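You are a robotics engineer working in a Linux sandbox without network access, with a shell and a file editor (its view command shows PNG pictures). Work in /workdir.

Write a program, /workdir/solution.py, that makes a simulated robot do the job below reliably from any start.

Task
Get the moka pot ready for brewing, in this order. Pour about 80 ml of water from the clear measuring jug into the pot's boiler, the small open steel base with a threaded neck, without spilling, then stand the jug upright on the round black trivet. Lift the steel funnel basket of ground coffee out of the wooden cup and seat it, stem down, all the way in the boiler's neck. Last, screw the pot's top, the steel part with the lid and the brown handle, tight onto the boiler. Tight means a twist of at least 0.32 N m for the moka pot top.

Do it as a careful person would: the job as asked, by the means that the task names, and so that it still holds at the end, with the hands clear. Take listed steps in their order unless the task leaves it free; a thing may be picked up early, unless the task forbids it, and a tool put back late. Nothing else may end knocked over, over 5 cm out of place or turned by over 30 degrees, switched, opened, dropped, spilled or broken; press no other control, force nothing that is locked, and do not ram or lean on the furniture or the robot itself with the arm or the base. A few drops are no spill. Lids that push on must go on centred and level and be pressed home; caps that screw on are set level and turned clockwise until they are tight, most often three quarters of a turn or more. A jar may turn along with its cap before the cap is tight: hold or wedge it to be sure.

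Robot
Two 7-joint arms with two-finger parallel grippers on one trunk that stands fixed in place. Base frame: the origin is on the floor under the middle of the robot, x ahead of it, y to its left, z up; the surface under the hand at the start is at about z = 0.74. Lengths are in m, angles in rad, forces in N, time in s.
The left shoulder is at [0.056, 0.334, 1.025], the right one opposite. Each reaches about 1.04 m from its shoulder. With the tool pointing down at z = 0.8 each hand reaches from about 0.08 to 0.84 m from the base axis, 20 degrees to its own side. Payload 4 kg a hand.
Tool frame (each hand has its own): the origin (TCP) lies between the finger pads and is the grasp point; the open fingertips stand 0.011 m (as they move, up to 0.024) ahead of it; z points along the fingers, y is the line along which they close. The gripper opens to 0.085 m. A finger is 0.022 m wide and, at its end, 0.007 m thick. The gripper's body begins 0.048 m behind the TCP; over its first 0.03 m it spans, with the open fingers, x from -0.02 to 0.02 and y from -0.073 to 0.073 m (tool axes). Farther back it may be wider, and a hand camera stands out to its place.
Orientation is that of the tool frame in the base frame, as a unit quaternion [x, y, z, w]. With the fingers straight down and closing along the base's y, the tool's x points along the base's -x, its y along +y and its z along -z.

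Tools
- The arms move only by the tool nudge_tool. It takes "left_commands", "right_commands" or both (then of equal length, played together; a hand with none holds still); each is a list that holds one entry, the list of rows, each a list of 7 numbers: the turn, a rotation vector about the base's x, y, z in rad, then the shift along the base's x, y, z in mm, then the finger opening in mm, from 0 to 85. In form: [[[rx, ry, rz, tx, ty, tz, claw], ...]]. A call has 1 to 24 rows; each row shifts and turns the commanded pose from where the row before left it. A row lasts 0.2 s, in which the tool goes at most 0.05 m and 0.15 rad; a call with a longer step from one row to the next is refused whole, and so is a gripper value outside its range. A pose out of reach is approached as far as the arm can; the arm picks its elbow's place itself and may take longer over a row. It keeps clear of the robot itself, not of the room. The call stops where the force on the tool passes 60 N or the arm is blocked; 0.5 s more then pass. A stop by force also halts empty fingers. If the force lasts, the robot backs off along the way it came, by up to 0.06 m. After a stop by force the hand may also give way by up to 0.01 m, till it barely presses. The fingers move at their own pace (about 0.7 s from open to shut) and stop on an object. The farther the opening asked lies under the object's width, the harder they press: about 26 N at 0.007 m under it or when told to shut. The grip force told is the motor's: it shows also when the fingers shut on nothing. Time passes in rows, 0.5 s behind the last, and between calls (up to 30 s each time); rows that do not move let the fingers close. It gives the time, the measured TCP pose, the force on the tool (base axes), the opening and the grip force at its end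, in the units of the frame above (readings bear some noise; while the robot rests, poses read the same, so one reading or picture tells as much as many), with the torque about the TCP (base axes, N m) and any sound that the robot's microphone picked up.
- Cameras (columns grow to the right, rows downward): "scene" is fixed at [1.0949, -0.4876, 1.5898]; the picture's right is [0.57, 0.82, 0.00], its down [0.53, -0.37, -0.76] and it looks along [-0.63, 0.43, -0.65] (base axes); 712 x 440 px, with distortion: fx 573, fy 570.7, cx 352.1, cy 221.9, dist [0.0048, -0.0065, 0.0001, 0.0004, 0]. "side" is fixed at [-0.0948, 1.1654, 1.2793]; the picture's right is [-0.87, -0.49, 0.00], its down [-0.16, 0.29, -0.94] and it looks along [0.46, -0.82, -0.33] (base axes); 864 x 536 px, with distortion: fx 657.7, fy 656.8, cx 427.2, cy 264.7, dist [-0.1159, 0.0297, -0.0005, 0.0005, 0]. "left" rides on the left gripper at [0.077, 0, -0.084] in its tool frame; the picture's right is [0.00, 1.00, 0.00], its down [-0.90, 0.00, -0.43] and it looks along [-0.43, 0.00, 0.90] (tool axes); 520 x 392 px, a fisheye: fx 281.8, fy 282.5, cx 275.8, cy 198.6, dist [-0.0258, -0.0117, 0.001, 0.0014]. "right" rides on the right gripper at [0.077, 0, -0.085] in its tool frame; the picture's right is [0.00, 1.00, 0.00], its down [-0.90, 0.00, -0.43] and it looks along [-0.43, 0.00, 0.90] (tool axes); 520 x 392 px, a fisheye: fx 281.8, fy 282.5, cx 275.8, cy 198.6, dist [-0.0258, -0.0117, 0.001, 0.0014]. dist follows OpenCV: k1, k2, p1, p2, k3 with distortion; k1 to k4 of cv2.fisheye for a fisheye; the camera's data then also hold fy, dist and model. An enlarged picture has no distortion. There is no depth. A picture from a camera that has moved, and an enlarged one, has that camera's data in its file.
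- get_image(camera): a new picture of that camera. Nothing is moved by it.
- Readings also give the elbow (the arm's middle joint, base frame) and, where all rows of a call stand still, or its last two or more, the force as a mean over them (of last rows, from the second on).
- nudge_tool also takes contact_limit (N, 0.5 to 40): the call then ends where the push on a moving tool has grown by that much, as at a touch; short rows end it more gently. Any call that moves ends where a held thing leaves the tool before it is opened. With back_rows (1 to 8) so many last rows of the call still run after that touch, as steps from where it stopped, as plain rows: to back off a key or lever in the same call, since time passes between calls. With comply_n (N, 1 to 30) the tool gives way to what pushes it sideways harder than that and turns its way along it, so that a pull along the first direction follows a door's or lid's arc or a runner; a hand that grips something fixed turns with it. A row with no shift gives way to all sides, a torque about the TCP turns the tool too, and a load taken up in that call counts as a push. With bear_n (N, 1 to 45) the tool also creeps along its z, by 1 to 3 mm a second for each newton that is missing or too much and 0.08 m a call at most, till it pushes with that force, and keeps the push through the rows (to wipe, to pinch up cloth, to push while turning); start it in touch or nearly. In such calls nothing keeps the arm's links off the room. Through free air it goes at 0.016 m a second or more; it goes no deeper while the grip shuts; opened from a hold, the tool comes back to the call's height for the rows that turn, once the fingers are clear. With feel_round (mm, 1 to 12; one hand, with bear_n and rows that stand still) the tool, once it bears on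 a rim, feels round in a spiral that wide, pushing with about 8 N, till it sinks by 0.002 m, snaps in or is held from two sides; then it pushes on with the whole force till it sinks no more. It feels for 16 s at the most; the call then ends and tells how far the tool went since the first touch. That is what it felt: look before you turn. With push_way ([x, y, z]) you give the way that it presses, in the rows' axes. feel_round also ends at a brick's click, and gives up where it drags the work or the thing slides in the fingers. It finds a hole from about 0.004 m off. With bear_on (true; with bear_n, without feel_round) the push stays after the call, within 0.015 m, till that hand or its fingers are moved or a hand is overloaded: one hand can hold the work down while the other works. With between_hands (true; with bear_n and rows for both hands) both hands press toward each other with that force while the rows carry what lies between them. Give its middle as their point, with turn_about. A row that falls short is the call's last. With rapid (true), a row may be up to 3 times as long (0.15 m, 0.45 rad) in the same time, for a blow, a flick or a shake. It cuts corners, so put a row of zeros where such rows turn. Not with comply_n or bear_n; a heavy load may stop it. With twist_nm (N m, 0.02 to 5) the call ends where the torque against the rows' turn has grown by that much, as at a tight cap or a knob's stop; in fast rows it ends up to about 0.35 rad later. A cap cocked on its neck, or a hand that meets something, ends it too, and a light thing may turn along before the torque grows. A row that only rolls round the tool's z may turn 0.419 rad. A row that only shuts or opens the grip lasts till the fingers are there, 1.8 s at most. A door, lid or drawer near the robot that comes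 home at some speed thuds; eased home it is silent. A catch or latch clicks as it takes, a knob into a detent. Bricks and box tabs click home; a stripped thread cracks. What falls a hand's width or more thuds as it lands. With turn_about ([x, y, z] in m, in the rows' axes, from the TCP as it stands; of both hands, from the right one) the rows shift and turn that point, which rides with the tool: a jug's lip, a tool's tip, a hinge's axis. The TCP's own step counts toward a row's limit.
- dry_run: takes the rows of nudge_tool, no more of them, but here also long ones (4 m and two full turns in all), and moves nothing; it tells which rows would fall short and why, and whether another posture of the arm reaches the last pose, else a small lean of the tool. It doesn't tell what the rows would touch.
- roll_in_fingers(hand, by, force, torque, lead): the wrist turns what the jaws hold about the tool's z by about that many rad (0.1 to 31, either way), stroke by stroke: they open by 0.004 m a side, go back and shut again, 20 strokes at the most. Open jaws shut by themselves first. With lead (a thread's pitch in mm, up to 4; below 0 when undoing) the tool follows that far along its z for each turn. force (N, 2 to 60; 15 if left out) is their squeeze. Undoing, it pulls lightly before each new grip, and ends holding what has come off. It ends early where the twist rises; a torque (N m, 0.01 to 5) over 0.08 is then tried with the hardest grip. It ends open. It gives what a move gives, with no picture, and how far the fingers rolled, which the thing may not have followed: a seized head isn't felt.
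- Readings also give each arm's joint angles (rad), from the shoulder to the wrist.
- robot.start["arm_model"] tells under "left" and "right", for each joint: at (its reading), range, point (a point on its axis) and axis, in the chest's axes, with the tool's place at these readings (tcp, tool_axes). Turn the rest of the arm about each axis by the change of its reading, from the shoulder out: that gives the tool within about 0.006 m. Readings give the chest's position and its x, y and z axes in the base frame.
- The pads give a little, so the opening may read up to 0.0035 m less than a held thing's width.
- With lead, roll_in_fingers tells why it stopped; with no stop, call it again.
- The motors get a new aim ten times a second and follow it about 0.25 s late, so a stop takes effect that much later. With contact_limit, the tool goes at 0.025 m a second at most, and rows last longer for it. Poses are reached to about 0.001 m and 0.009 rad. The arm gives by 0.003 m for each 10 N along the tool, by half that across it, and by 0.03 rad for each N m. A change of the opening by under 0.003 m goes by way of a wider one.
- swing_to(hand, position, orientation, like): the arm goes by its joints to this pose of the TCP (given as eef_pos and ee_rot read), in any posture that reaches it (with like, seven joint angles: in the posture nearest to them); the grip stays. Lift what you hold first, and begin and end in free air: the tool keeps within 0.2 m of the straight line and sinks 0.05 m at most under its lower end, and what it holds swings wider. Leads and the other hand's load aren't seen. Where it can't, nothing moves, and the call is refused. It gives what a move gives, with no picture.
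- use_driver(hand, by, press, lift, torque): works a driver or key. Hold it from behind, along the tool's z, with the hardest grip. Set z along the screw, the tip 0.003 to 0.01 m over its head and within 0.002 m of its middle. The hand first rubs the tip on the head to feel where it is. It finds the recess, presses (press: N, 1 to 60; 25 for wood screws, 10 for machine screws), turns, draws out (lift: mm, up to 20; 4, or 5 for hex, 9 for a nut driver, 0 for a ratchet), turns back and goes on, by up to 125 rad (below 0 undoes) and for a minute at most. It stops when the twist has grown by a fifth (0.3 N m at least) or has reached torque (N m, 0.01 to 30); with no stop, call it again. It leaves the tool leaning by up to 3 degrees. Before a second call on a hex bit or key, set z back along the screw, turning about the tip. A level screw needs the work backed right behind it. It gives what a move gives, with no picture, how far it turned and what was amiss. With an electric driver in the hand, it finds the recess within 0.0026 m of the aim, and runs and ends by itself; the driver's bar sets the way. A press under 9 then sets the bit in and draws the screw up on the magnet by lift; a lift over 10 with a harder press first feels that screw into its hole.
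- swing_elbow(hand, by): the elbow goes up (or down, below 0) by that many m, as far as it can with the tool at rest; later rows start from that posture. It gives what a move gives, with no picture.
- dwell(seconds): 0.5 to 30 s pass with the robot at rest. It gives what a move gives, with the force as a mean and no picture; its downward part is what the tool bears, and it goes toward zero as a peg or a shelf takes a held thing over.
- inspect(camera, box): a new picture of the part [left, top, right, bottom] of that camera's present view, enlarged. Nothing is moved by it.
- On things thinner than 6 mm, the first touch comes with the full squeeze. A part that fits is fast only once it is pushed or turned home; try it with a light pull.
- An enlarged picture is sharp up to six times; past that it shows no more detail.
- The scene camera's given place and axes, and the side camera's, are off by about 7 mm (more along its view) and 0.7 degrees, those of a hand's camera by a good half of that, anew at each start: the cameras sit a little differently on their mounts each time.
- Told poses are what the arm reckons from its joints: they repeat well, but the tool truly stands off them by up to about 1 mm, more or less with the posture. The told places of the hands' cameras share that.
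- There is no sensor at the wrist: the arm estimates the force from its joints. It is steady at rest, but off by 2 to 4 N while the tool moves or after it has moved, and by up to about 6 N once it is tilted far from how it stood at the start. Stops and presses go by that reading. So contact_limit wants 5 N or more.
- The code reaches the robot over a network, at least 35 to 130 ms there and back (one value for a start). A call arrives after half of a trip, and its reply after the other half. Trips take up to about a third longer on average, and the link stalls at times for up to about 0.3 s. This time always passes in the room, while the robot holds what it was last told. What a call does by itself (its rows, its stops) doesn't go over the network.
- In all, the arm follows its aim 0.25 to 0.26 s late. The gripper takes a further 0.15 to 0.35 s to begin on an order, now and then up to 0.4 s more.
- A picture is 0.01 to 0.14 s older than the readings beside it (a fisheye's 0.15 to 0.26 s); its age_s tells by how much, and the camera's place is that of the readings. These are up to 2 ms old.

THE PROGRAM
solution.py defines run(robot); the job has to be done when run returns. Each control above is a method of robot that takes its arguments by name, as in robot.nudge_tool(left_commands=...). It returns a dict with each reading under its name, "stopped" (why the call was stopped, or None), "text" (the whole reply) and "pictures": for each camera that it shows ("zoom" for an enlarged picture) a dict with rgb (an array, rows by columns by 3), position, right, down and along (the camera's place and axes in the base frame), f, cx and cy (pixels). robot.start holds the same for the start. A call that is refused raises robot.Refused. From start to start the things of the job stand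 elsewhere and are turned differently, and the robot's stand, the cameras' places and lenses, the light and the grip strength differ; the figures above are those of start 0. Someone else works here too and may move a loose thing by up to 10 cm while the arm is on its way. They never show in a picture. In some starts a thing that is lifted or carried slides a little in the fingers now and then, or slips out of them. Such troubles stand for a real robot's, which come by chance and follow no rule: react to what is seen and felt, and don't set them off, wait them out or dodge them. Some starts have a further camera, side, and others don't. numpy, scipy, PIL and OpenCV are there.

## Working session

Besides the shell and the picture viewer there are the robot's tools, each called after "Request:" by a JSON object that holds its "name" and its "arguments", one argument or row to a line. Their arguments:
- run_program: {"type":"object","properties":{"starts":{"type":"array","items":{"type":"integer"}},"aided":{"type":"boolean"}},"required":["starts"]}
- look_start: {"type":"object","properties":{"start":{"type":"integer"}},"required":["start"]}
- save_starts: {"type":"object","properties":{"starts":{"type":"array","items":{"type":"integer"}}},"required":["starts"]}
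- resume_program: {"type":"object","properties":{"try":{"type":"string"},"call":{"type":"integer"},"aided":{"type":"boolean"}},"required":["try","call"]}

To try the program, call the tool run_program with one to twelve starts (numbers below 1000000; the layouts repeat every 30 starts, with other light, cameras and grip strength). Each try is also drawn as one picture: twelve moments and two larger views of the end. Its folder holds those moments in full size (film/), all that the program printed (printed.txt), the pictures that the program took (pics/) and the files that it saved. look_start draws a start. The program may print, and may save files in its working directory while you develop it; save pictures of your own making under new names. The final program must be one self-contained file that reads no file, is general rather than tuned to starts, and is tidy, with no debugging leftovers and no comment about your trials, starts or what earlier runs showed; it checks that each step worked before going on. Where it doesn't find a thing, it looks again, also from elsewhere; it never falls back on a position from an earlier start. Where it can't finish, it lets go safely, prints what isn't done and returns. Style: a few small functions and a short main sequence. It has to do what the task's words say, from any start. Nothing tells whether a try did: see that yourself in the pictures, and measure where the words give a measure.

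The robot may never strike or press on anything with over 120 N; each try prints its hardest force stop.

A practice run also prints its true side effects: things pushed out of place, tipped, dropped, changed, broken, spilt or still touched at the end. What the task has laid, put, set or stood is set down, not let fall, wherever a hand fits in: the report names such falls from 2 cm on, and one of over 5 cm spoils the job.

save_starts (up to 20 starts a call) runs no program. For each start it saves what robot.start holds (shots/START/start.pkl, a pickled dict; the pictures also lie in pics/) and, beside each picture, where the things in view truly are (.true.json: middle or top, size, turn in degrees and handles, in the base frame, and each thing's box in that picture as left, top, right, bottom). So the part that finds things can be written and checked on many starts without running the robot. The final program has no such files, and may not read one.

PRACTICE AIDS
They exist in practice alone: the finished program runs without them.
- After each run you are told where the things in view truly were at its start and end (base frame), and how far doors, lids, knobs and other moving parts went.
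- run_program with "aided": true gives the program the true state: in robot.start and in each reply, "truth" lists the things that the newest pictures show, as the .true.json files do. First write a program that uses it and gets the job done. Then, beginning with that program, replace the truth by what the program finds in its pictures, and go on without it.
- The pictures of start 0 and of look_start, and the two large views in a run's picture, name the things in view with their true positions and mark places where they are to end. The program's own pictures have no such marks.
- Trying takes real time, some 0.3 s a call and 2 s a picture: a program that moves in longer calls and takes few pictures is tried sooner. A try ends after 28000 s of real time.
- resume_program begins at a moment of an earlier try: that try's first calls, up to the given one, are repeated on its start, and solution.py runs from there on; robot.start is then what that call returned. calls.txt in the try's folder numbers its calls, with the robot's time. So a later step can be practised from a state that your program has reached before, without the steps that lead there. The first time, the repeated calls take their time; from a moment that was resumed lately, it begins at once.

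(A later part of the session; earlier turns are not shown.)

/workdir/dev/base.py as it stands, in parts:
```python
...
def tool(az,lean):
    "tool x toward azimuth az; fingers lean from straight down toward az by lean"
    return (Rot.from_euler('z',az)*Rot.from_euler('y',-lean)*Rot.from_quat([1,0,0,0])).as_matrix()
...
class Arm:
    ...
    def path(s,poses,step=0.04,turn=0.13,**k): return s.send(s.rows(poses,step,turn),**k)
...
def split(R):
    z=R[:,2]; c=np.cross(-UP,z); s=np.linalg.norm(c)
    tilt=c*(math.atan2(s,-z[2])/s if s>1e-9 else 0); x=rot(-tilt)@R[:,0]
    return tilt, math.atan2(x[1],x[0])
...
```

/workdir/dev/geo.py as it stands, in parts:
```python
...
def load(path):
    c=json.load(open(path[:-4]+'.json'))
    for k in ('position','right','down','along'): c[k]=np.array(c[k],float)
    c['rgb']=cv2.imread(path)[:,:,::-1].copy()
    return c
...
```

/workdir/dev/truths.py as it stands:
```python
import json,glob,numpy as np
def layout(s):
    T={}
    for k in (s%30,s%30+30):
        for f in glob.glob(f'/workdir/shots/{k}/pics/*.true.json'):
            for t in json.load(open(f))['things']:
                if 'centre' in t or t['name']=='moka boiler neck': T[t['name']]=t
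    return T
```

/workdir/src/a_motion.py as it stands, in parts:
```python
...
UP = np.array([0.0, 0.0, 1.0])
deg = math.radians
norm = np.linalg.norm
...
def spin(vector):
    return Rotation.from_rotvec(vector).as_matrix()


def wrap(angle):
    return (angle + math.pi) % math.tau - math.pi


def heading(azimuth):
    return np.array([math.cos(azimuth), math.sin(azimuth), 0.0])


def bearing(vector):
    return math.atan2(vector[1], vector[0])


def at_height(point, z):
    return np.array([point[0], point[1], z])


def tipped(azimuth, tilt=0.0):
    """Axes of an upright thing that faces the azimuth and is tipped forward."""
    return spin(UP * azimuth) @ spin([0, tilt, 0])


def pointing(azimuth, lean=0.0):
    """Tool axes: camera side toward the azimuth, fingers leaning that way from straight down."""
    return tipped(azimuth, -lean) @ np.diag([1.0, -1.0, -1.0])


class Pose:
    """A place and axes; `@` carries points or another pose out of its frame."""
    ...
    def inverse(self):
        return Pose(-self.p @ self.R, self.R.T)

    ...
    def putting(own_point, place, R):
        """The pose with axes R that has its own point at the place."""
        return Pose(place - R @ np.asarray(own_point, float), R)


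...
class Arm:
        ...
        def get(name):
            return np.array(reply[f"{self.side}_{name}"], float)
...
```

View /workdir/dev/m1.png

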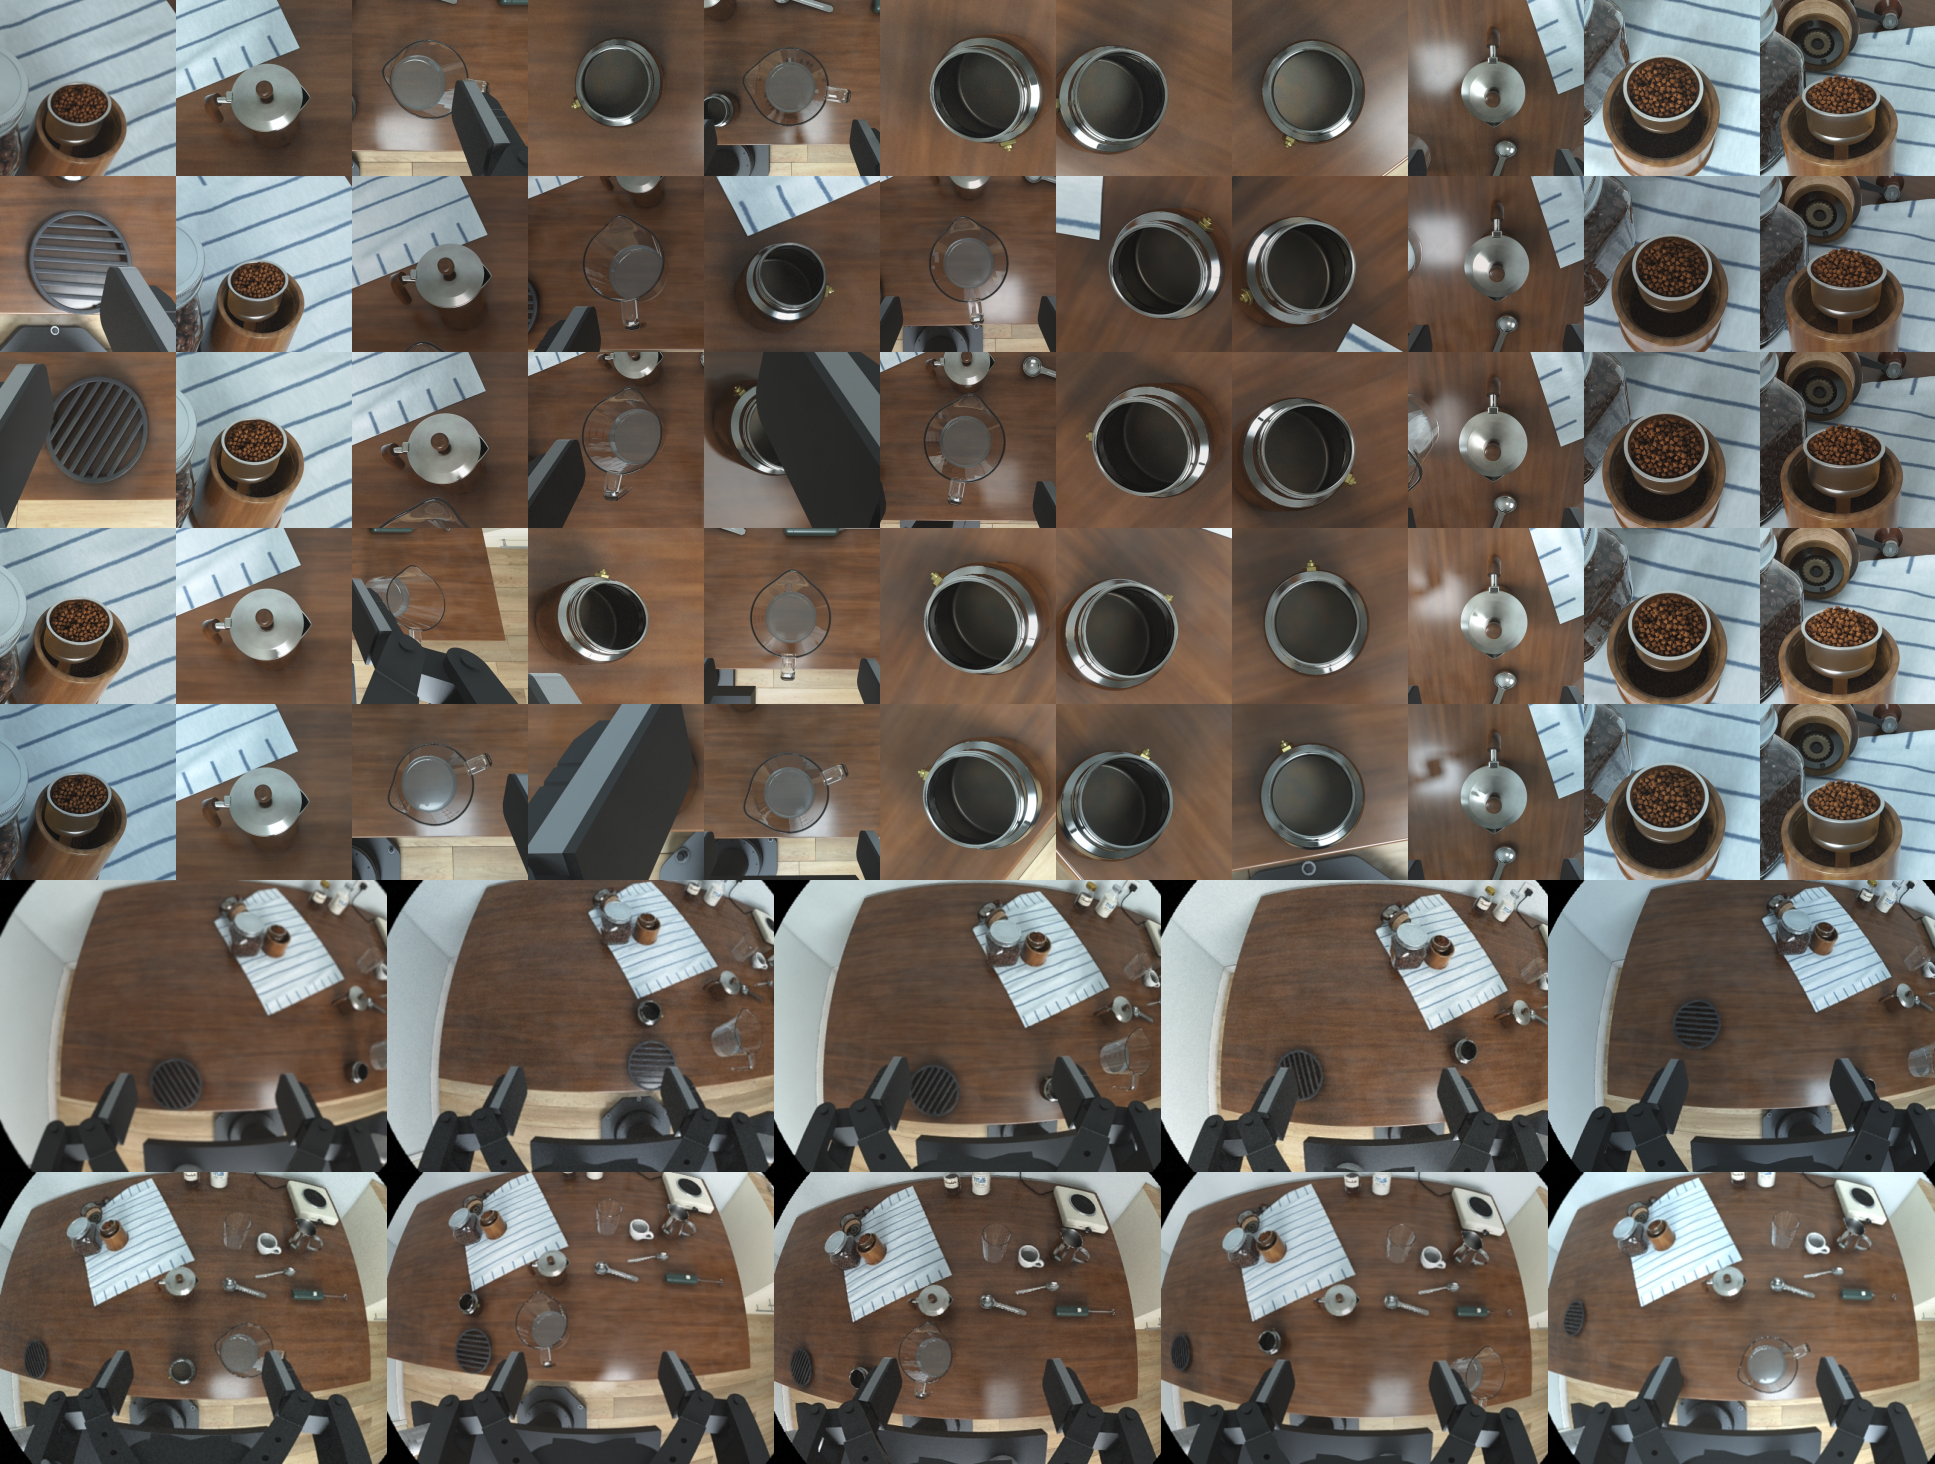

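```bash
cd /workdir; cat > src/b_vision.py <<'E'


# ---------------------------------------------------------------- pictures

EYE = np.array([0.077, 0.0, -0.0845])       # a hand camera's place and line of sight, tool frame
GAZE = np.array([-0.4307, 0.0, 0.9025])
DROOP = math.atan2(-GAZE[0], GAZE[2])


class View:
    """A hand camera's picture as brightness and warmth (red against blue), read at points in space."""

    def __init__(self, picture, tool, mount=Pose()):
        axes = np.array([picture["right"], picture["down"], picture["along"]]).T
        self.picture, self.tool = picture, tool
        self.told = tool.inverse() @ Pose(picture["position"], Rotation.from_matrix(axes).as_matrix())
        self.pose = tool @ self.told @ mount
        rgb = picture["rgb"].astype(np.float32) + 6
        self.layers = np.dstack([np.log(rgb.mean(2)), (rgb[..., 0] - rgb[..., 2]) / rgb.sum(2)])

    def pixels(self, points):
        lens = self.picture
        x, y, z = np.moveaxis((self.pose.inverse() @ points).astype(np.float32), -1, 0)
        if lens.get("model") == "fisheye":
            off = np.hypot(x, y) + 1e-9
            angle = np.arctan2(off, z)
            scale = angle * np.polyval([*lens["dist"][::-1], 1], angle ** 2) / off
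        else:
            scale = 1 / np.maximum(z, 1e-3)
        return lens["cx"] + lens["f"] * x * scale, lens["cy"] + lens.get("fy", lens["f"]) * y * scale

    def reader(self, near, grain):
        """A function from points to (brightness, warmth), smoothed to the grain; NaN outside."""
        layers = cv2.GaussianBlur(self.layers, (0, 0),
                                  max(0.3, 0.4 * grain * self.picture["f"] / norm(near - self.pose.p)))

        def read(points):
            u, v = (np.atleast_2d(a).astype(np.float32) for a in self.pixels(points))
            return np.moveaxis(cv2.remap(layers, u, v, cv2.INTER_LINEAR, borderValue=(np.nan, np.nan)), -1, 0)
        return read


def ring(radius, z=0.0, count=32):
    angles = np.linspace(-math.pi, math.pi, count, endpoint=False)
    radii = radius(angles) if callable(radius) else radius
    return np.stack([radii * np.cos(angles), radii * np.sin(angles), np.full(count, z)], -1)


def sure(lead, scale):
    """How clearly, from -1 to 1, the leads of each candidate are above zero."""
    return np.nan_to_num(np.tanh(lead / scale)).mean(-1)


def rate(views, match, base, offsets, grain, pivot=(0, 0, 0)):
    """How well the pictures match a thing at each offset (shift, turn about the pivot) from base."""
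    scores = np.zeros(len(offsets))
    for view in views:
        read = view.reader(base.p, grain)
        for first in range(0, len(offsets), 4000):
            part = offsets[first:first + 4000]
            turns = (base.R @ spin(part[:, 3:])).transpose(0, 2, 1)
            places = (base @ (part[:, :3] + pivot))[:, None]
            scores[first:first + 4000] += match(lambda points: read((points - pivot) @ turns + places), grain)
    return scores / len(views)


def lattice(counts, steps):
    axes = [np.arange(-count, count + 1) * step for count, step in zip(counts, steps)]
    return np.stack(np.meshgrid(*axes, indexing="ij"), -1).reshape(-1, 6)


def fit(views, match, base, spans, grain=0.002, lever=0.05, pivot=(0, 0, 0)):
    """The best matching pose within the spans (x, y, z, then turns) of base, and its score."""
    spans, best = np.array(spans, float), np.zeros(6)
    steps = grain * np.array([1, 1, 1, 1 / lever, 1 / lever, 1 / lever])
    counts = np.ceil(spans / steps)
    for _ in range(6):
        offsets = best + lattice(counts, steps)
        scores = rate(views, match, base, offsets, grain, np.array(pivot))
        best = offsets[scores.argmax()]
        counts, steps, grain = (spans > 0) * 2, steps * 0.6, max(0.0007, grain * 0.6)
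    return base @ Pose.putting(pivot, best[:3] + pivot, spin(best[3:])), scores.max()


# ---------------------------------------------------------------- the things and how they look
# Each match takes `see` (points in the thing's frame -> brightness, warmth) and the grain in metres.

TABLE = 0.74
NECK_RADIUS, BOILER_HEIGHT = 0.0256, 0.063
TRIVET_RADIUS, TRIVET_HEIGHT = 0.072, 0.014
LID_RADIUS, LID_HEIGHT = 0.0408, 0.092
FLANGE_RADII = (0.0244, 0.0274)
JUG_HEIGHT = 0.145


def match_neck(see, grain):
    """The boiler's bright rim round its darker inside; origin in the middle of the rim."""
    return sure(see(ring(NECK_RADIUS + grain))[0] - see(ring(NECK_RADIUS - grain))[0], 0.9)


def match_boiler(see, grain):
    inside, shoulder = see(ring(0.014, 0, 12)), see(ring(0.032, -0.016, 12))
    table = see(ring(0.06, -BOILER_HEIGHT, 12))
    return (3 * match_neck(see, grain) + sure(table[1] - inside[1], 0.06)
            + sure(shoulder[0] - inside[0], 0.5) + sure(table[0] - inside[0] + 0.2, 0.3)) / 6


def match_trivet(see, grain):
    """A colourless slatted disc on the wood; origin in the middle of its top."""
    edge, table = see(ring(TRIVET_RADIUS - grain, -0.003)), see(ring(TRIVET_RADIUS + grain, -0.003))
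    slats = see(ring(0.045))
    return (2 * sure(table[1] - edge[1] + 0.1 * (table[0] - edge[0]), 0.08) + sure(0.07 - slats[1], 0.04)
            + sure(np.abs(np.diff(slats[0])), 0.15)) / 4


def match_lid(see, grain):
    """A round steel lid; origin in the middle of its edge."""
    inner, outer = see(ring(LID_RADIUS - grain)), see(ring(LID_RADIUS + grain))
    return sure(np.abs(inner[0] - outer[0]) + 3 * (outer[1] - inner[1]), 0.6)


def match_top(see, grain):
    knob, steel = see(ring(0.004, 0.024, 16)), see(ring(0.029, 0.003, 16))
    return (2 * match_lid(see, grain) + sure(knob[1] - steel[1], 0.08) + sure(0.07 - steel[1], 0.04)) / 4


def match_top_handle(see, grain):
    """The top's steel arm and brown handle along its x, the spout opposite."""
    def stands_out(points, aside):
        points = np.array(points)
        return see(points), (see(points + [0, aside, 0]) + see(points - [0, aside, 0])) / 2
    arm, beside_arm = stands_out([[x, 0, -0.001] for x in (0.044, 0.047, 0.05, 0.053)], 0.009)
    grip, beside_grip = stands_out([[x, 0, -0.004] for x in (0.06, 0.063, 0.066, 0.069)], 0.013)
    spout, beside_spout = stands_out([[x, 0, -0.003] for x in (-0.043, -0.045)], 0.02)
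    return (sure(beside_arm[1] - arm[1], 0.1) + sure(0.07 - arm[1], 0.04) + sure(grip[1] - 0.07, 0.04)
            + sure(grip[1] - beside_grip[1], 0.1) + sure(beside_spout[0] - spout[0], 0.5)) / 5


def match_jar(see, grain):
    """A plain bright lid of a jar; origin in the middle of its top."""
    inner, outer, middle = see(ring(0.043 - grain)), see(ring(0.045 + grain)), see(ring(0.012))
    return (2 * sure(np.abs(inner[0] - outer[0]), 0.3) + sure(0.05 - middle[1], 0.03)
            + sure(0.25 - np.abs(inner[0] - middle[0]), 0.15)) / 4


def match_funnel(see, grain):
    """A steel flange round brown grounds; origin in the middle of the flange."""
    low, high = FLANGE_RADII
    inset = min(grain, (high - low) / 2)
    within, inner, outer, beyond = (see(ring(r, 0, 40)) for r in (low - grain, low + inset, high - inset, high + grain))
    grounds = see(ring(0.014, 0, 40))
    return (2 * sure(inner[0] - within[0], 0.7) + sure(np.abs(outer[0] - beyond[0]), 0.5)
            + sure(grounds[1] - inner[1], 0.1)) / 4


def jug_rim(grow, spout=0.0125):
    return ring(lambda a: 0.0592 + grow + spout * np.exp(-np.abs(a / 0.27) ** 1.5), JUG_HEIGHT - 0.001, 64)


def match_rim(see, grain, spout=0.0125):
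    """The jug's rim, a dark line; origin under the jug's axis, x toward the spout."""
    wide = 0.0012 + 1.5 * grain
    line, inner, outer = (see(jug_rim(grow, spout))[0] for grow in (0, -wide, wide))
    return sure(np.minimum(inner, outer) - line, 0.3)


def match_jug(see, grain):
    water, table = see(ring(0.035, 0.03, 16)), see(ring(0.085, 0, 16))
    return (3 * match_rim(see, grain, 0) + sure(table[1] - water[1], 0.08)) / 4
E
cat > dev/v1.py <<'E'
import sys,pickle,time,glob; sys.path.insert(0,'dev')
exec(open('src/a_motion.py').read()+open('src/b_vision.py').read())
np.set_printoptions(precision=4,suppress=True,linewidth=200)
from truths import layout
def true_places(T):
    j=T['measuring jug']; az=deg(j['yaw']+180)
    P={'jug':at_height(np.array(j['centre'])+0.0145*heading(az),0.74),'boiler':at_height(T['moka boiler neck']['top'],0.803),
     'top':at_height(np.array(T['moka pot top']['centre'])-[0,0.019,0],0.832),'funnel':np.array(T['coffee funnel basket']['centre'])+[0.005,0.003,0.027],
     'jar':np.array(T['coffee funnel basket']['centre'])+[-0.011,0.104,0.071]}
    if 'trivet' in T: P['trivet']=at_height(T['trivet']['centre'],0.754)
    return P,az
M={'jug':(match_jug,0.74),'boiler':(match_boiler,0.803),'top':(match_top,0.832),'funnel':(match_funnel,0.827),'trivet':(match_trivet,0.754),'jar':(match_jar,0.871)}
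def peaks(view,match,z,n=3):
    base=Pose([0.58,0,z]); off=lattice([90,170,0,0,0,0],[0.004]*6)
    s=rate([view],match,base,off,0.003); out=[]
    for _ in range(n):
        k=s.argmax(); out.append((base.p+off[k,:3],s[k])); s[norm(off-off[k],axis=1)<0.04]=-1
    return out
if __name__=='__main__':
  for f in sorted(glob.glob('runs/015_*/data.pkl')):
    D=pickle.load(open(f,'rb')); s=int(f.split('start')[1].split('/')[0]); P,az=true_places({**layout(s),**D[-1]['truth']})
    for d in D[:2]:
        v=View(d['picture'],Pose(*d['tool'])); t=time.time(); line=f'{s} {d["side"][0]} '
        for k,(m,z) in M.items():
            pk=peaks(v,m,z)
            line+=f'{k}:'+' '.join(('*' if k in P and norm(p-P[k])<0.02 else '')+f'{sc:.2f}' for p,sc in pk)+' | '
        print(line,round(time.time()-t,1))
E
python dev/v1.py
```

```text
1 l jug:*0.18 0.16 0.15 | boiler:*0.67 0.45 0.40 | top:*0.70 0.52 0.48 | funnel:*0.43 0.31 0.30 | trivet:0.72 0.44 0.44 | jar:*0.72 0.70 0.68 |  4.3
1 r jug:0.18 *0.18 0.17 | boiler:*0.64 0.49 0.46 | top:*0.86 0.57 0.54 | funnel:0.52 *0.39 0.36 | trivet:0.75 0.52 0.47 | jar:0.94 *0.77 0.73 |  3.4
2 l jug:*0.19 0.18 0.15 | boiler:*0.72 0.41 0.40 | top:*0.81 0.65 0.55 | funnel:*0.46 0.42 0.31 | trivet:*0.73 0.49 0.47 | jar:0.74 *0.72 0.71 |  3.4
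2 r jug:*0.31 0.17 0.15 | boiler:*0.69 0.47 0.45 | top:*0.80 0.61 0.54 | funnel:0.42 *0.41 0.30 | trivet:*0.77 0.47 0.46 | jar:*0.80 0.69 0.67 |  3.1
4 l jug:*0.30 0.23 0.19 | boiler:0.42 0.40 *0.38 | top:*0.83 0.58 0.53 | funnel:*0.56 0.34 0.32 | trivet:*0.71 0.47 0.46 | jar:*0.78 0.72 0.71 |  4.4
4 r jug:*0.25 0.19 0.16 | boiler:*0.63 0.62 0.45 | top:*0.91 0.56 0.56 | funnel:0.42 0.42 *0.41 | trivet:*0.71 0.50 0.48 | jar:0.95 *0.83 0.70 |  4.4
5 l jug:0.27 0.21 0.16 | boiler:*0.83 0.44 0.38 | top:*0.79 0.53 0.51 | funnel:*0.61 0.41 0.34 | trivet:*0.67 0.47 0.47 | jar:*0.80 0.72 0.66 |  4.6
5 r jug:0.20 0.17 0.15 | boiler:*0.77 0.52 0.47 | top:*0.93 0.54 0.54 | funnel:*0.44 0.40 0.34 | trivet:*0.67 0.47 0.46 | jar:0.94 *0.84 0.74 |  4.6
7 l jug:0.24 0.21 *0.19 | boiler:0.43 0.42 0.39 | top:*0.82 0.56 0.55 | funnel:*0.56 0.35 0.31 | trivet:0.78 0.53 0.49 | jar:*0.75 0.71 0.71 |  4.7
7 r jug:*0.34 0.19 0.18 | boiler:0.46 0.44 0.42 | top:*0.84 0.58 0.55 | funnel:*0.40 0.30 0.29 | trivet:0.68 0.47 0.46 | jar:0.93 *0.85 0.73 |  4.5
```

```bash
cd /workdir; python - <<'E'
s=open('src/b_vision.py').read()
a=s.index('def fit('); b=s.index('# ---------------------------------------------------------------- the things')
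s=s[:a]+'''def fit(views, match, base, spans, grain=0.002, lever=0.05, pivot=(0, 0, 0)):
    """The best matching pose about the spans (x, y, z, then turns) round base, and its score."""
    spans, best, pivot = np.array(spans, float), np.zeros(6), np.array(pivot, float)
    units = np.array([1, 1, 1, 1 / lever, 1 / lever, 1 / lever])
    counts, step = np.ceil(spans / (grain * units)), grain
    for _ in range(12):
        offsets = best + lattice(counts, step * units)
        scores = rate(views, match, base, offsets, max(step, 0.0006), pivot)
        moved, best = np.abs((offsets[scores.argmax()] - best) / units).max(), offsets[scores.argmax()]
        if moved < (counts.max() - 0.5) * step:
            step /= 2
        if step < 0.0001:
            break
        counts = (spans > 0) * 2
    return base @ Pose.putting(pivot, best[:3] + pivot, spin(best[3:])), scores.max()


def true_mount(views, necks):
    """How a camera sits off its told pose, from where it saw the boiler's neck in several views."""
    rays = [view.pose.inverse() @ neck for view, neck in zip(views, necks)]

    def misfit(guess):
        mount, neck = Pose(guess[:3], spin(guess[3:6])), [*guess[6:], TABLE + BOILER_HEIGHT]
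        misses = [np.cross((view.tool @ view.told @ mount).inverse() @ neck, ray / norm(ray))
                  for view, ray in zip(views, rays)]
        return np.r_[np.ravel(misses) / 0.0005, guess[:3] / 0.003, guess[3:6] / 0.006]
    result = least_squares(misfit, np.r_[np.zeros(6), necks[0][:2]], x_scale=0.001)
    return Pose(result.x[:3], spin(result.x[3:6])), np.abs(result.fun[:-6]).max() * 0.0005


'''+s[b:]
s=s.replace('''    water, table = see(ring(0.035, 0.03, 16)), see(ring(0.085, 0, 16))
    return (3 * match_rim(see, grain, 0) + sure(table[1] - water[1], 0.08)) / 4''','''    water, table = see(ring(0.044, 0.033, 16)), see(ring(0.064, 0.033, 16))
    return (2 * match_rim(see, grain, 0) + sure(table[1] - water[1], 0.08)) / 3''').replace("- line, 0.3)","- line, 0.15)")
open('src/b_vision.py','w').write(s)
E
cat > dev/v2.py <<'E'
exec(open('dev/v1.py').read().split("if __name__")[0])
for f in sorted(glob.glob('runs/015_*/data.pkl')):
    D=pickle.load(open(f,'rb')); s=int(f.split('start')[1].split('/')[0]); P,az=true_places({**layout(s),**D[-1]['truth']})
    V=[View(d['picture'],Pose(*d['tool'])) for d in D if d['tag']=='cal']; N=[]; t=time.time(); sc=[]
    for v in V:
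        p,c=fit([v],match_neck,Pose(P['boiler']),[.012,.012,.004,0,0,0]); N.append(p.p); sc.append(c)
    m,err=true_mount(V,N); print(s,'mount',m.p*1000,Rotation.from_matrix(m.R).as_rotvec(degrees=True),'err',round(err*1000,2),np.round(sc,2),round(time.time()-t,1))
    m2,e2=true_mount(V[:5],N[:5]); print('   5 views',m2.p*1000,Rotation.from_matrix(m2.R).as_rotvec(degrees=True),round(e2*1000,2))
    line='   '
    for d in D:
        if d['tag']=='survey': continue
        v=View(d['picture'],Pose(*d['tool']),m if d['side']=='right' else Pose()); k=d['tag'].replace('cal','boiler')
        p,c=fit([v],M[k][0],Pose(P[k]),[.012,.012,.002 if k in('funnel',) or d['tag']=='cal' else 0,0,0,0]); extra=''
        if k=='funnel':
            p,c2=fit([v],match_funnel,p,[.001,.001,.001,.25,.25,0],0.001,0.02); n=p.R[:,2]; extra=f' {c2:.2f} tilt {np.degrees(np.arccos(n[2])):.1f} to {np.degrees(bearing(n)):.0f}'
        if k=='jug':
            p,c2=fit([v],match_rim,p,[0,0,0,0,0,math.pi],0.002,0.07); p,c2=fit([v],match_rim,p,[.002,.002,0,0,0,.05],0.001,0.07); extra=f' {c2:.2f} yaw {np.degrees(wrap(bearing(p.R[:,0])-az)):.1f}'
        if k=='top':
            q,c2=fit([v],match_top_handle,p,[0,0,0,0,0,math.pi],0.002); extra=f' {c2:.2f} yaw {np.degrees(bearing(q.R[:,0])):.1f}'
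        line+=f"{d['tag']}{d['side'][0]} {c:.2f} {np.round((p.p-P[k])*1000,1)}{extra} | "
    print(line.replace('  ',' '))
E
python dev/v2.py
```

```text
1 mount [ 3.5643 -0.0336 -9.0246] [-0.1313  0.2229  0.037 ] err 0.91 [0.85 0.69 0.69 0.81 0.76 0.91] 0.2
   5 views [ 3.1961 -0.3751 -9.2289] [-0.1952  0.2629 -0.1154] 0.39
  funnell 0.48 [-6.8 -4.5 -1.7] 0.82 tilt 12.0 to 30 | topr 0.87 [-0.8 -1.6 0. ] 0.84 yaw 97.0 | jugr 0.29 [ 0.1 -1.3 0. ] 0.29 yaw 0.0 | boilerr 0.69 [ 0.2 -1.3 0. ] | jugr 0.43 [1.7 1.1 0. ] 0.26 yaw -1.4 | calr 0.74 [-1. -0.4 2.1] | calr 0.63 [-2.  1.6 5.9] | calr 0.66 [1.4 2.5 5.5] | calr 0.68 [-1.2 -1.5 5.5] | calr 0.61 [-0.4 -0.1 6.9] | calr 0.65 [-3.2 -0.5 3.2] | topr 0.82 [-0.4 0.6 0. ] 0.78 yaw 93.0 | funnelr 0.63 [-1.  1.5 4.2] 0.88 tilt 11.9 to 33 | funnelr 0.44 [ 1.  0.9 -0.1] 0.75 tilt 11.1 to 33 | 
2 mount [-0.3022 -0.6723 -7.7734] [-0.326   0.1756  0.0687] err 1.82 [0.86 0.82 0.77 0.85 0.8  0.9 ] 0.2
   5 views [-0.1137  0.3605 -7.591 ] [-0.1975  0.1602  0.0176] 0.46
  trivetl 0.66 [-4.9 0.6 0. ] | funnell 0.47 [-7.1 -3.4 -1.5] 0.84 tilt 12.0 to 27 | topr 0.83 [-0.8 -0.6 0. ] 0.83 yaw 97.1 | jugr 0.60 [-0.4 -0.3 0. ] 0.65 yaw 0.2 | boilerl 0.81 [-6.4 0.1 0. ] | jugr 0.55 [ 1.1 -0.4 0. ] 0.54 yaw 1.1 | calr 0.78 [-0.9 -0.6 6.4] | calr 0.71 [-1.1 2.1 3.6] | calr 0.65 [-0.4 4.5 6.9] | calr 0.73 [-0.8 -1.  5.6] | calr 0.80 [-0.2 1.  9. ] | calr 0.66 [-1.2 -1.  0. ] | topr 0.81 [0.9 1.9 0. ] 0.71 yaw 93.5 | funnelr 0.63 [ 0.3 -0.4 1. ] 0.88 tilt 12.0 to 30 | funnelr 0.46 [-0.6 0.8 3.2] 0.74 tilt 11.1 to 29 | 
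4 mount [ 5.0637 -2.1821  1.1748] [-0.03   -0.0445 -0.1748] err 1.09 [0.88 0.85 0.77 0.84 0.81 0.88] 0.3
   5 views [ 5.2312 -2.2929  0.9822] [-0.071  -0.0533 -0.2301] 0.95
  trivetl 0.52 [2. 2. 0.] | funnell 0.48 [2. 1. 2.5] 0.86 tilt 11.7 to 27 | topr 0.92 [-1.6 -0.3 0. ] 0.80 yaw 95.4 | jugr 0.60 [-1.2 0.4 0. ] 0.74 yaw 0.3 | boilerl 0.29 [2.2 1.8 0. ] | jugr 0.74 [-1.1 1.1 0. ] 0.86 yaw -2.0 | calr 0.74 [-0.1 -1.1 6.2] | calr 0.70 [-2.5 0.8 4.9] | calr 0.68 [-0.5 4.5 8.5] | calr 0.71 [-1. -2.  7.5] | calr 0.80 [-0.7 0.  9. ] | calr 0.69 [-1.9 -2.5 7. ] | topr 0.86 [0. 0.8 0. ] 0.64 yaw 86.9 | funnelr 0.61 [-1.1 -0.9 3. ] 0.88 tilt 11.7 to 31 | funnelr 0.44 [-0.1 -1.4 3.5] 0.77 tilt 10.9 to 32 | 
5 mount [ 1.6852 -3.65   -2.5895] [-0.1426  0.3734 -0.2272] err 0.75 [0.88 0.85 0.78 0.86 0.81 0.89] 0.2
   5 views [ 1.6314 -3.6138 -2.5169] [-0.1283  0.3764 -0.2075] 0.79
  funnell 0.49 [-1.9 -2.  4.4] 0.87 tilt 11.5 to 30 | topr 0.92 [ 0. -2. 0.] 0.81 yaw 96.1 | jugr 0.57 [ 1.6 -3.4 0. ] 0.74 yaw -0.7 | boilerl 0.68 [-2. -1.6 0. ] | jugr 0.70 [ 0.3 -1.  0. ] 0.84 yaw 1.0 | calr 0.79 [ 0. -1.6 4. ] | calr 0.73 [-1.2 -0.7 4.1] | calr 0.71 [1. 1.5 4.5] | calr 0.72 [-1. -3.  5.9] | calr 0.75 [-0.1 -1.1 6.9] | calr 0.71 [-0.5 -1.5 3. ] | topr 0.86 [ 0.8 -1.  0. ] 0.65 yaw 91.8 | funnelr 0.64 [-0.5 -1.8 2.2] 0.90 tilt 12.2 to 32 | funnelr 0.44 [-0.8 0.3 1.5] 0.76 tilt 10.7 to 30 | 
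7 mount [ 2.8387 -1.3669 -1.9601] [-0.026   0.3018  0.3194] err 0.99 [0.84 0.79 0.56 0.81 0.77 0.83] 0.2
   5 views [ 2.9649 -1.6177 -1.8953] [-0.0658  0.3194  0.2334] 0.19
  funnell 0.48 [ 2.8 -3.4 3. ] 0.85 tilt 11.5 to 30 | topr 0.88 [ 0. -0.9 0. ] 0.83 yaw 97.1 | jugr 0.42 [2.3 0.8 0. ] 0.24 yaw 1.5 | boilerr 0.15 [-10.6 -8.2  0. ] | jugr 0.44 [0.1 0. 0. ] 0.31 yaw -0.6 | calr 0.77 [-0.6 -1.3 4. ] | calr 0.70 [-1.5 0.3 2.6] | calr 0.67 [0.4 3.4 5.9] | calr 0.68 [-0.9 -2.1 5.5] | calr 0.64 [-0.5 0.1 6.9] | calr 0.67 [-0.5 -2.  4.2] | topr 0.83 [ 0.6 -0.5 0. ] 0.77 yaw 93.5 | funnelr 0.64 [-0.2 -1.1 1.5] 0.89 tilt 12.0 to 30 | funnelr 0.45 [ 1. -1.1 0.6] 0.73 tilt 11.1 to 29 | 
```

```bash
cd /workdir; python - <<'E'
import pickle,cv2,numpy as np
ims=[]
for s in (1,7,2):
    D=pickle.load(open(f'runs/015_start{s}/data.pkl','rb'))
    d=[d for d in D if d['tag']=='jug'][1]; ims.append(cv2.resize(d['picture']['rgb'][90:430,90:430],(640,640),interpolation=cv2.INTER_CUBIC))
cv2.imwrite('dev/m1.png',np.hstack(ims)[:,:,::-1])
E
```

```text
(no output)
```

View /workdir/dev/m1.png

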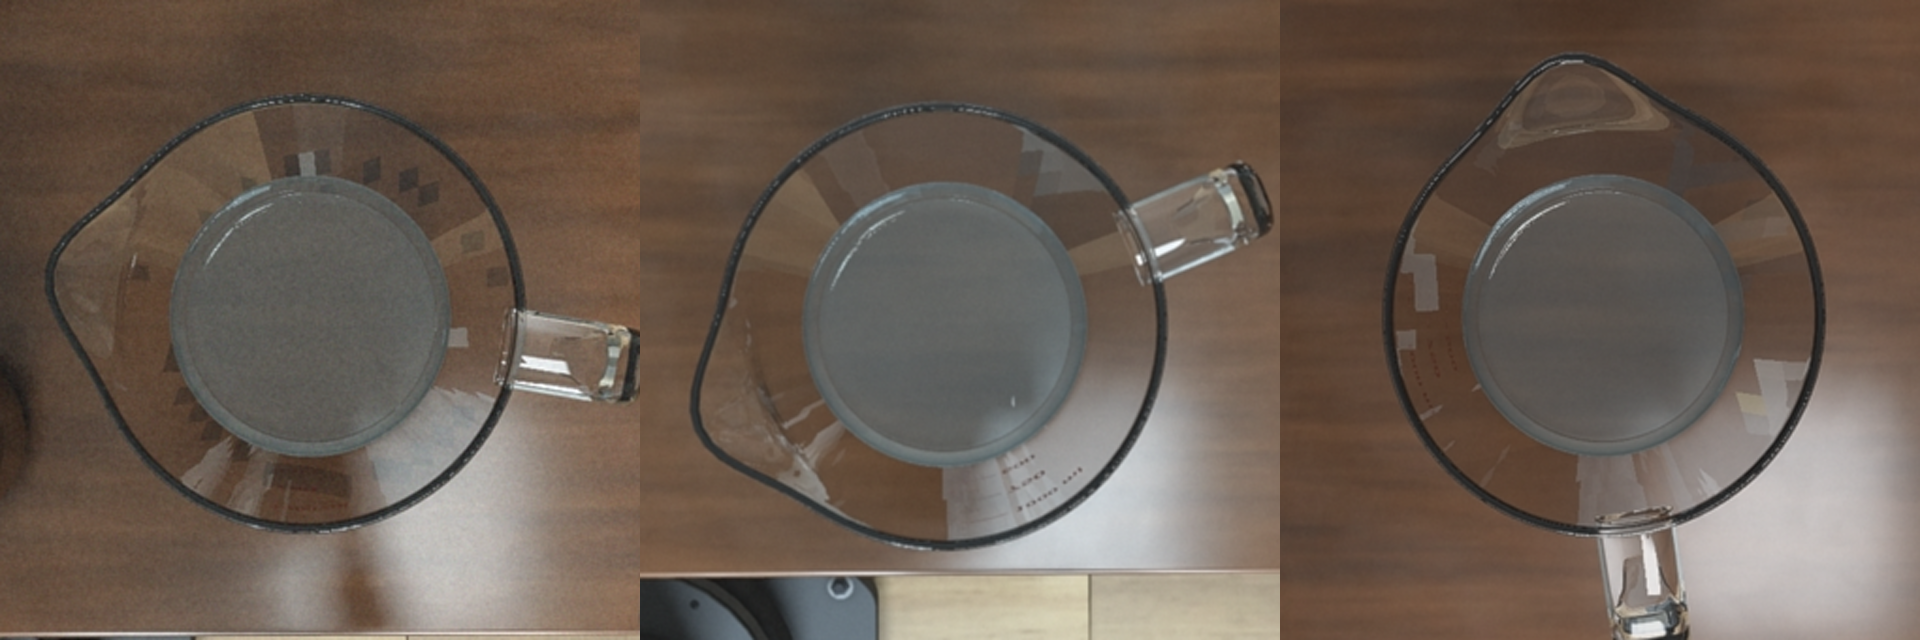

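```bash
cd /workdir; python - <<'E'
s=open('src/b_vision.py').read()
s=s.replace('''    line, inner, outer = (see(jug_rim(grow, spout))[0] for grow in (0, -wide, wide))
    return sure(np.minimum(inner, outer) - line, 0.15)''','''    line, inner, outer = (np.tensordot([1, 3], see(jug_rim(grow, spout)), 1) for grow in (0, -wide, wide))
    return sure(np.minimum(inner, outer) - line, 0.3)''').replace("a dark line;","a dark and colourless line;").replace("NECK_RADIUS, BOILER_HEIGHT = 0.0256","NECK_RADIUS, BOILER_HEIGHT = 0.026")
s+='''

def water_depth(view, neck):
    """The water's depth in the boiler, from its far edge against the dark wall; 0 where none shows."""
    read, eye = view.reader(neck, 0.0006), view.pose.p
    heights = np.arange(0.004, 0.046, 0.00025)
    arc = (tipped(bearing(neck - eye)) @ ring(WATER_RADIUS, 0, 160)[50:111].T).T
    edges = at_height(neck, TABLE) + arc + heights[:, None, None] * UP
    in_mouth = eye + (edges - eye) * (neck[2] - eye[2]) / (edges[..., 2:] - eye[2])
    shows = norm(in_mouth - neck, axis=-1) < NECK_RADIUS - 0.0015
    below = np.minimum(read(edges - 0.0006 * UP)[0], read(edges - 0.003 * UP)[0])
    steps = np.nan_to_num(np.tanh(below - read(edges + 0.0006 * UP)[0]))
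    scores = (steps * shows).sum(1) / np.maximum(shows.sum(1), 12)
    return heights[scores.argmax()], scores.max()
'''
s=s.replace("JUG_HEIGHT = 0.145","JUG_HEIGHT = 0.145\nWATER_RADIUS = 0.034")
open('src/b_vision.py','w').write(s)
E
python dev/v2.py | grep -o "jugr [^|]*\|mount.*\|calr [^|]*" | paste -sd' ' | sed 's/mount/\nmount/g' | cut -c1-420; python dev/v1.py | cut -d'|' -f1
cat > dev/v3.py <<'E'
exec(open('dev/v1.py').read().split("if __name__")[0])
import geo
def fromfile(f,mount=Pose()):
    c=geo.load(f); A=np.array([c['right'],c['down'],c['along']]).T
    told=Pose(EYE,np.array([[0,1,0],[-0.9025,0,-0.4307],GAZE]).T); tool=Pose(c['position'],Rotation.from_matrix(A).as_matrix())@told.inverse()
    return View(c,tool,mount)
if __name__=='__main__':
  for f in sorted(glob.glob('runs/014_start3/pics/*zoom.png')):
    v=fromfile(f); n,c=fit([v],match_neck,Pose([0.396,0.152,0.803]),[.012,.012,0,0,0,0]); print(f[-12:],n.p,round(c,2),np.round(water_depth(v,n.p),4))
  HOLD = Pose([-0.096, 0, 0.108], pointing(0, deg(75)))
  for f in sorted(glob.glob('runs/014_start3/pics/*right.png'))[1:]:
    v=fromfile(f); t=time.time(); j0=v.tool@HOLD.inverse()
    j,c=fit([v],match_rim,j0,[.01,0.002,.01,0,.35,0],0.002,0.15,HOLD.p); d=j0.inverse()@j
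    print(f[-13:],round(c,2),(d@HOLD.p-HOLD.p)*1000,Rotation.from_matrix(d.R).as_rotvec(degrees=True),'lip',j@[0.0725,0,0.145],time.time()-t)
E
python dev/v3.py
```

```text
mount [ 3.5402 -0.0781 -9.0113] [-0.1401  0.2275  0.0268] err 0.9 [0.85 0.69 0.69 0.81 0.76 0.91] 0.1 jugr 0.41 [ 0.3 -1.5 0. ] 0.45 yaw 0.2  jugr 0.61 [ 1. -0.2 0. ] 0.52 yaw 0.5  calr 0.77 [ 0.2 0.5 -1.8]  calr 0.63 [-1.  0.6 1.4]  calr 0.65 [0.6 1.3 1.5]  calr 0.68 [-0.5 -0.5 2. ]  calr 0.62 [-0.2 -0.3 0.9]  calr 0.65 [ 0.6 -0.9 -2.1]  
mount [-0.2435 -0.7784 -7.777 ] [-0.3444  0.1654  0.0544] err 1.75 [0.86 0.82 0.77 0.85 0.8  0.9 ] 0.2 jugr 0.65 [-0.1 -0.  0. ] 0.75 yaw 0.4  jugr 0.65 [ 1.1 -0.3 0. ] 0.70 yaw 1.0  calr 0.76 [0. 0.8 1.8]  calr 0.71 [-0.1 1.6 0.8]  calr 0.64 [-0.4 3.1 3. ]  calr 0.72 [-0.4 0.6 0.9]  calr 0.80 [0.1 1. 1.9]  calr 0.69 [ 0.4 0.9 -3.8]  
mount [ 5.1186 -2.1887  1.1193] [-0.0321 -0.0547 -0.1954] err 1.13 [0.88 0.85 0.76 0.84 0.81 0.88] 0.2 jugr 0.68 [-1.5 0.6 0. ] 0.86 yaw 0.1  jugr 0.76 [-0.8 1.  0. ] 0.89 yaw -0.2  calr 0.73 [ 0.1 -0.3 4. ]  calr 0.71 [-1.1 0.5 0.2]  calr 0.69 [-0.4 2.6 3.5]  calr 0.70 [-1. -0.5 2.9]  calr 0.80 [-0.5 0.  3. ]  calr 0.68 [-1. -1.1 2.6]  
mount [ 1.6294 -3.7284 -2.605 ] [-0.1603  0.386  -0.2225] err 0.72 [0.88 0.85 0.78 0.86 0.81 0.89] 0.1 jugr 0.61 [ 1.1 -3.2 0. ] 0.76 yaw -0.7  jugr 0.73 [ 0.3 -1.  0. ] 0.88 yaw 0.6  calr 0.78 [ 0.9 -0.4 0. ]  calr 0.72 [-0.1 -1.5 0.2]  calr 0.71 [0.7 0.1 1. ]  calr 0.71 [-0.2 -1. -0.1]  calr 0.77 [ 0.4 -1.4 -1.2]  calr 0.72 [ 0.2 -0.9 0.5]  
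mount [ 2.1583 -1.3873 -2.6071] [-0.0378  0.3841  0.2482] err 0.96 [0.84 0.79 0.69 0.81 0.77 0.83] 0.2 jugr 0.51 [ 0.8 -0.2 0. ] 0.51 yaw 1.2  jugr 0.64 [0.2 0.1 0. ] 0.68 yaw 0.5  calr 0.76 [0.2 0.3 1. ]  calr 0.70 [-0.5 0. -0.4]  calr 0.67 [0. 1.6 2.8]  calr 0.67 [-0.6 -0.1 0.4]  calr 0.63 [-0.2 0.3 1.1]  calr 0.67 [ 0.5 -1.  0.2] 
1 l jug:0.20 0.18 0.14 
1 r jug:0.21 *0.21 0.15 
2 l jug:*0.32 0.19 0.19 
2 r jug:*0.34 0.21 0.17 
4 l jug:*0.48 0.21 0.17 
4 r jug:*0.45 0.20 0.17 
5 l jug:0.21 0.16 0.12 
5 r jug:*0.28 0.21 0.16 
7 l jug:*0.22 0.20 0.18 
7 r jug:*0.52 0.20 0.16 
005_zoom.png [0.4001 0.1546 0.803 ] 0.86 [0.0058 0.316 ]
023_zoom.png [0.4    0.1539 0.803 ] 0.78 [0.0158 0.6672]
027_zoom.png [0.4    0.1539 0.803 ] 0.78 [0.0158 0.6709]
030_zoom.png [0.4    0.1539 0.803 ] 0.76 [0.021  0.6386]
034_zoom.png [0.4    0.1539 0.803 ] 0.71 [0.0293 0.6967]
038_zoom.png [0.4   0.154 0.803] 0.72 [0.0358 0.6709]
041_zoom.png [0.4001 0.154  0.803 ] 0.73 [0.0395 0.5399]
045_zoom.png [0.4    0.1539 0.803 ] 0.74 [0.0408 0.3788]
048_zoom.png [0.4    0.1541 0.803 ] 0.72 [0.041  0.2834]
052_zoom.png [0.4   0.154 0.803] 0.72 [0.0425 0.3443]
055_zoom.png [0.4001 0.154  0.803 ] 0.72 [0.0238 0.0264]
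059_zoom.png [0.4001 0.1539 0.803 ] 0.69 [0.029 0.018]
062_zoom.png [0.4005 0.1535 0.803 ] 0.38 [0.027  0.0319]
066_zoom.png [0.4005 0.1535 0.803 ] 0.39 [0.0268 0.0191]
070_zoom.png [0.4001 0.1539 0.803 ] 0.5 [0.0285 0.1782]
014_right.png 0.22 [1.6242 1.25   5.376 ] [ 0.     -0.8594  0.    ] lip [ 0.3507 -0.1254  0.9396] 0.5842220783233643
018_right.png 0.25 [-0.3758  2.375   8.001 ] [0.     8.8808 0.    ] lip [0.3956 0.1274 0.8229] 0.5651981830596924
067_right.png 0.27 [-0.5008  2.625   8.126 ] [-0.      8.9763  0.    ] lip [0.3942 0.1437 0.8256] 0.5454807281494141
```

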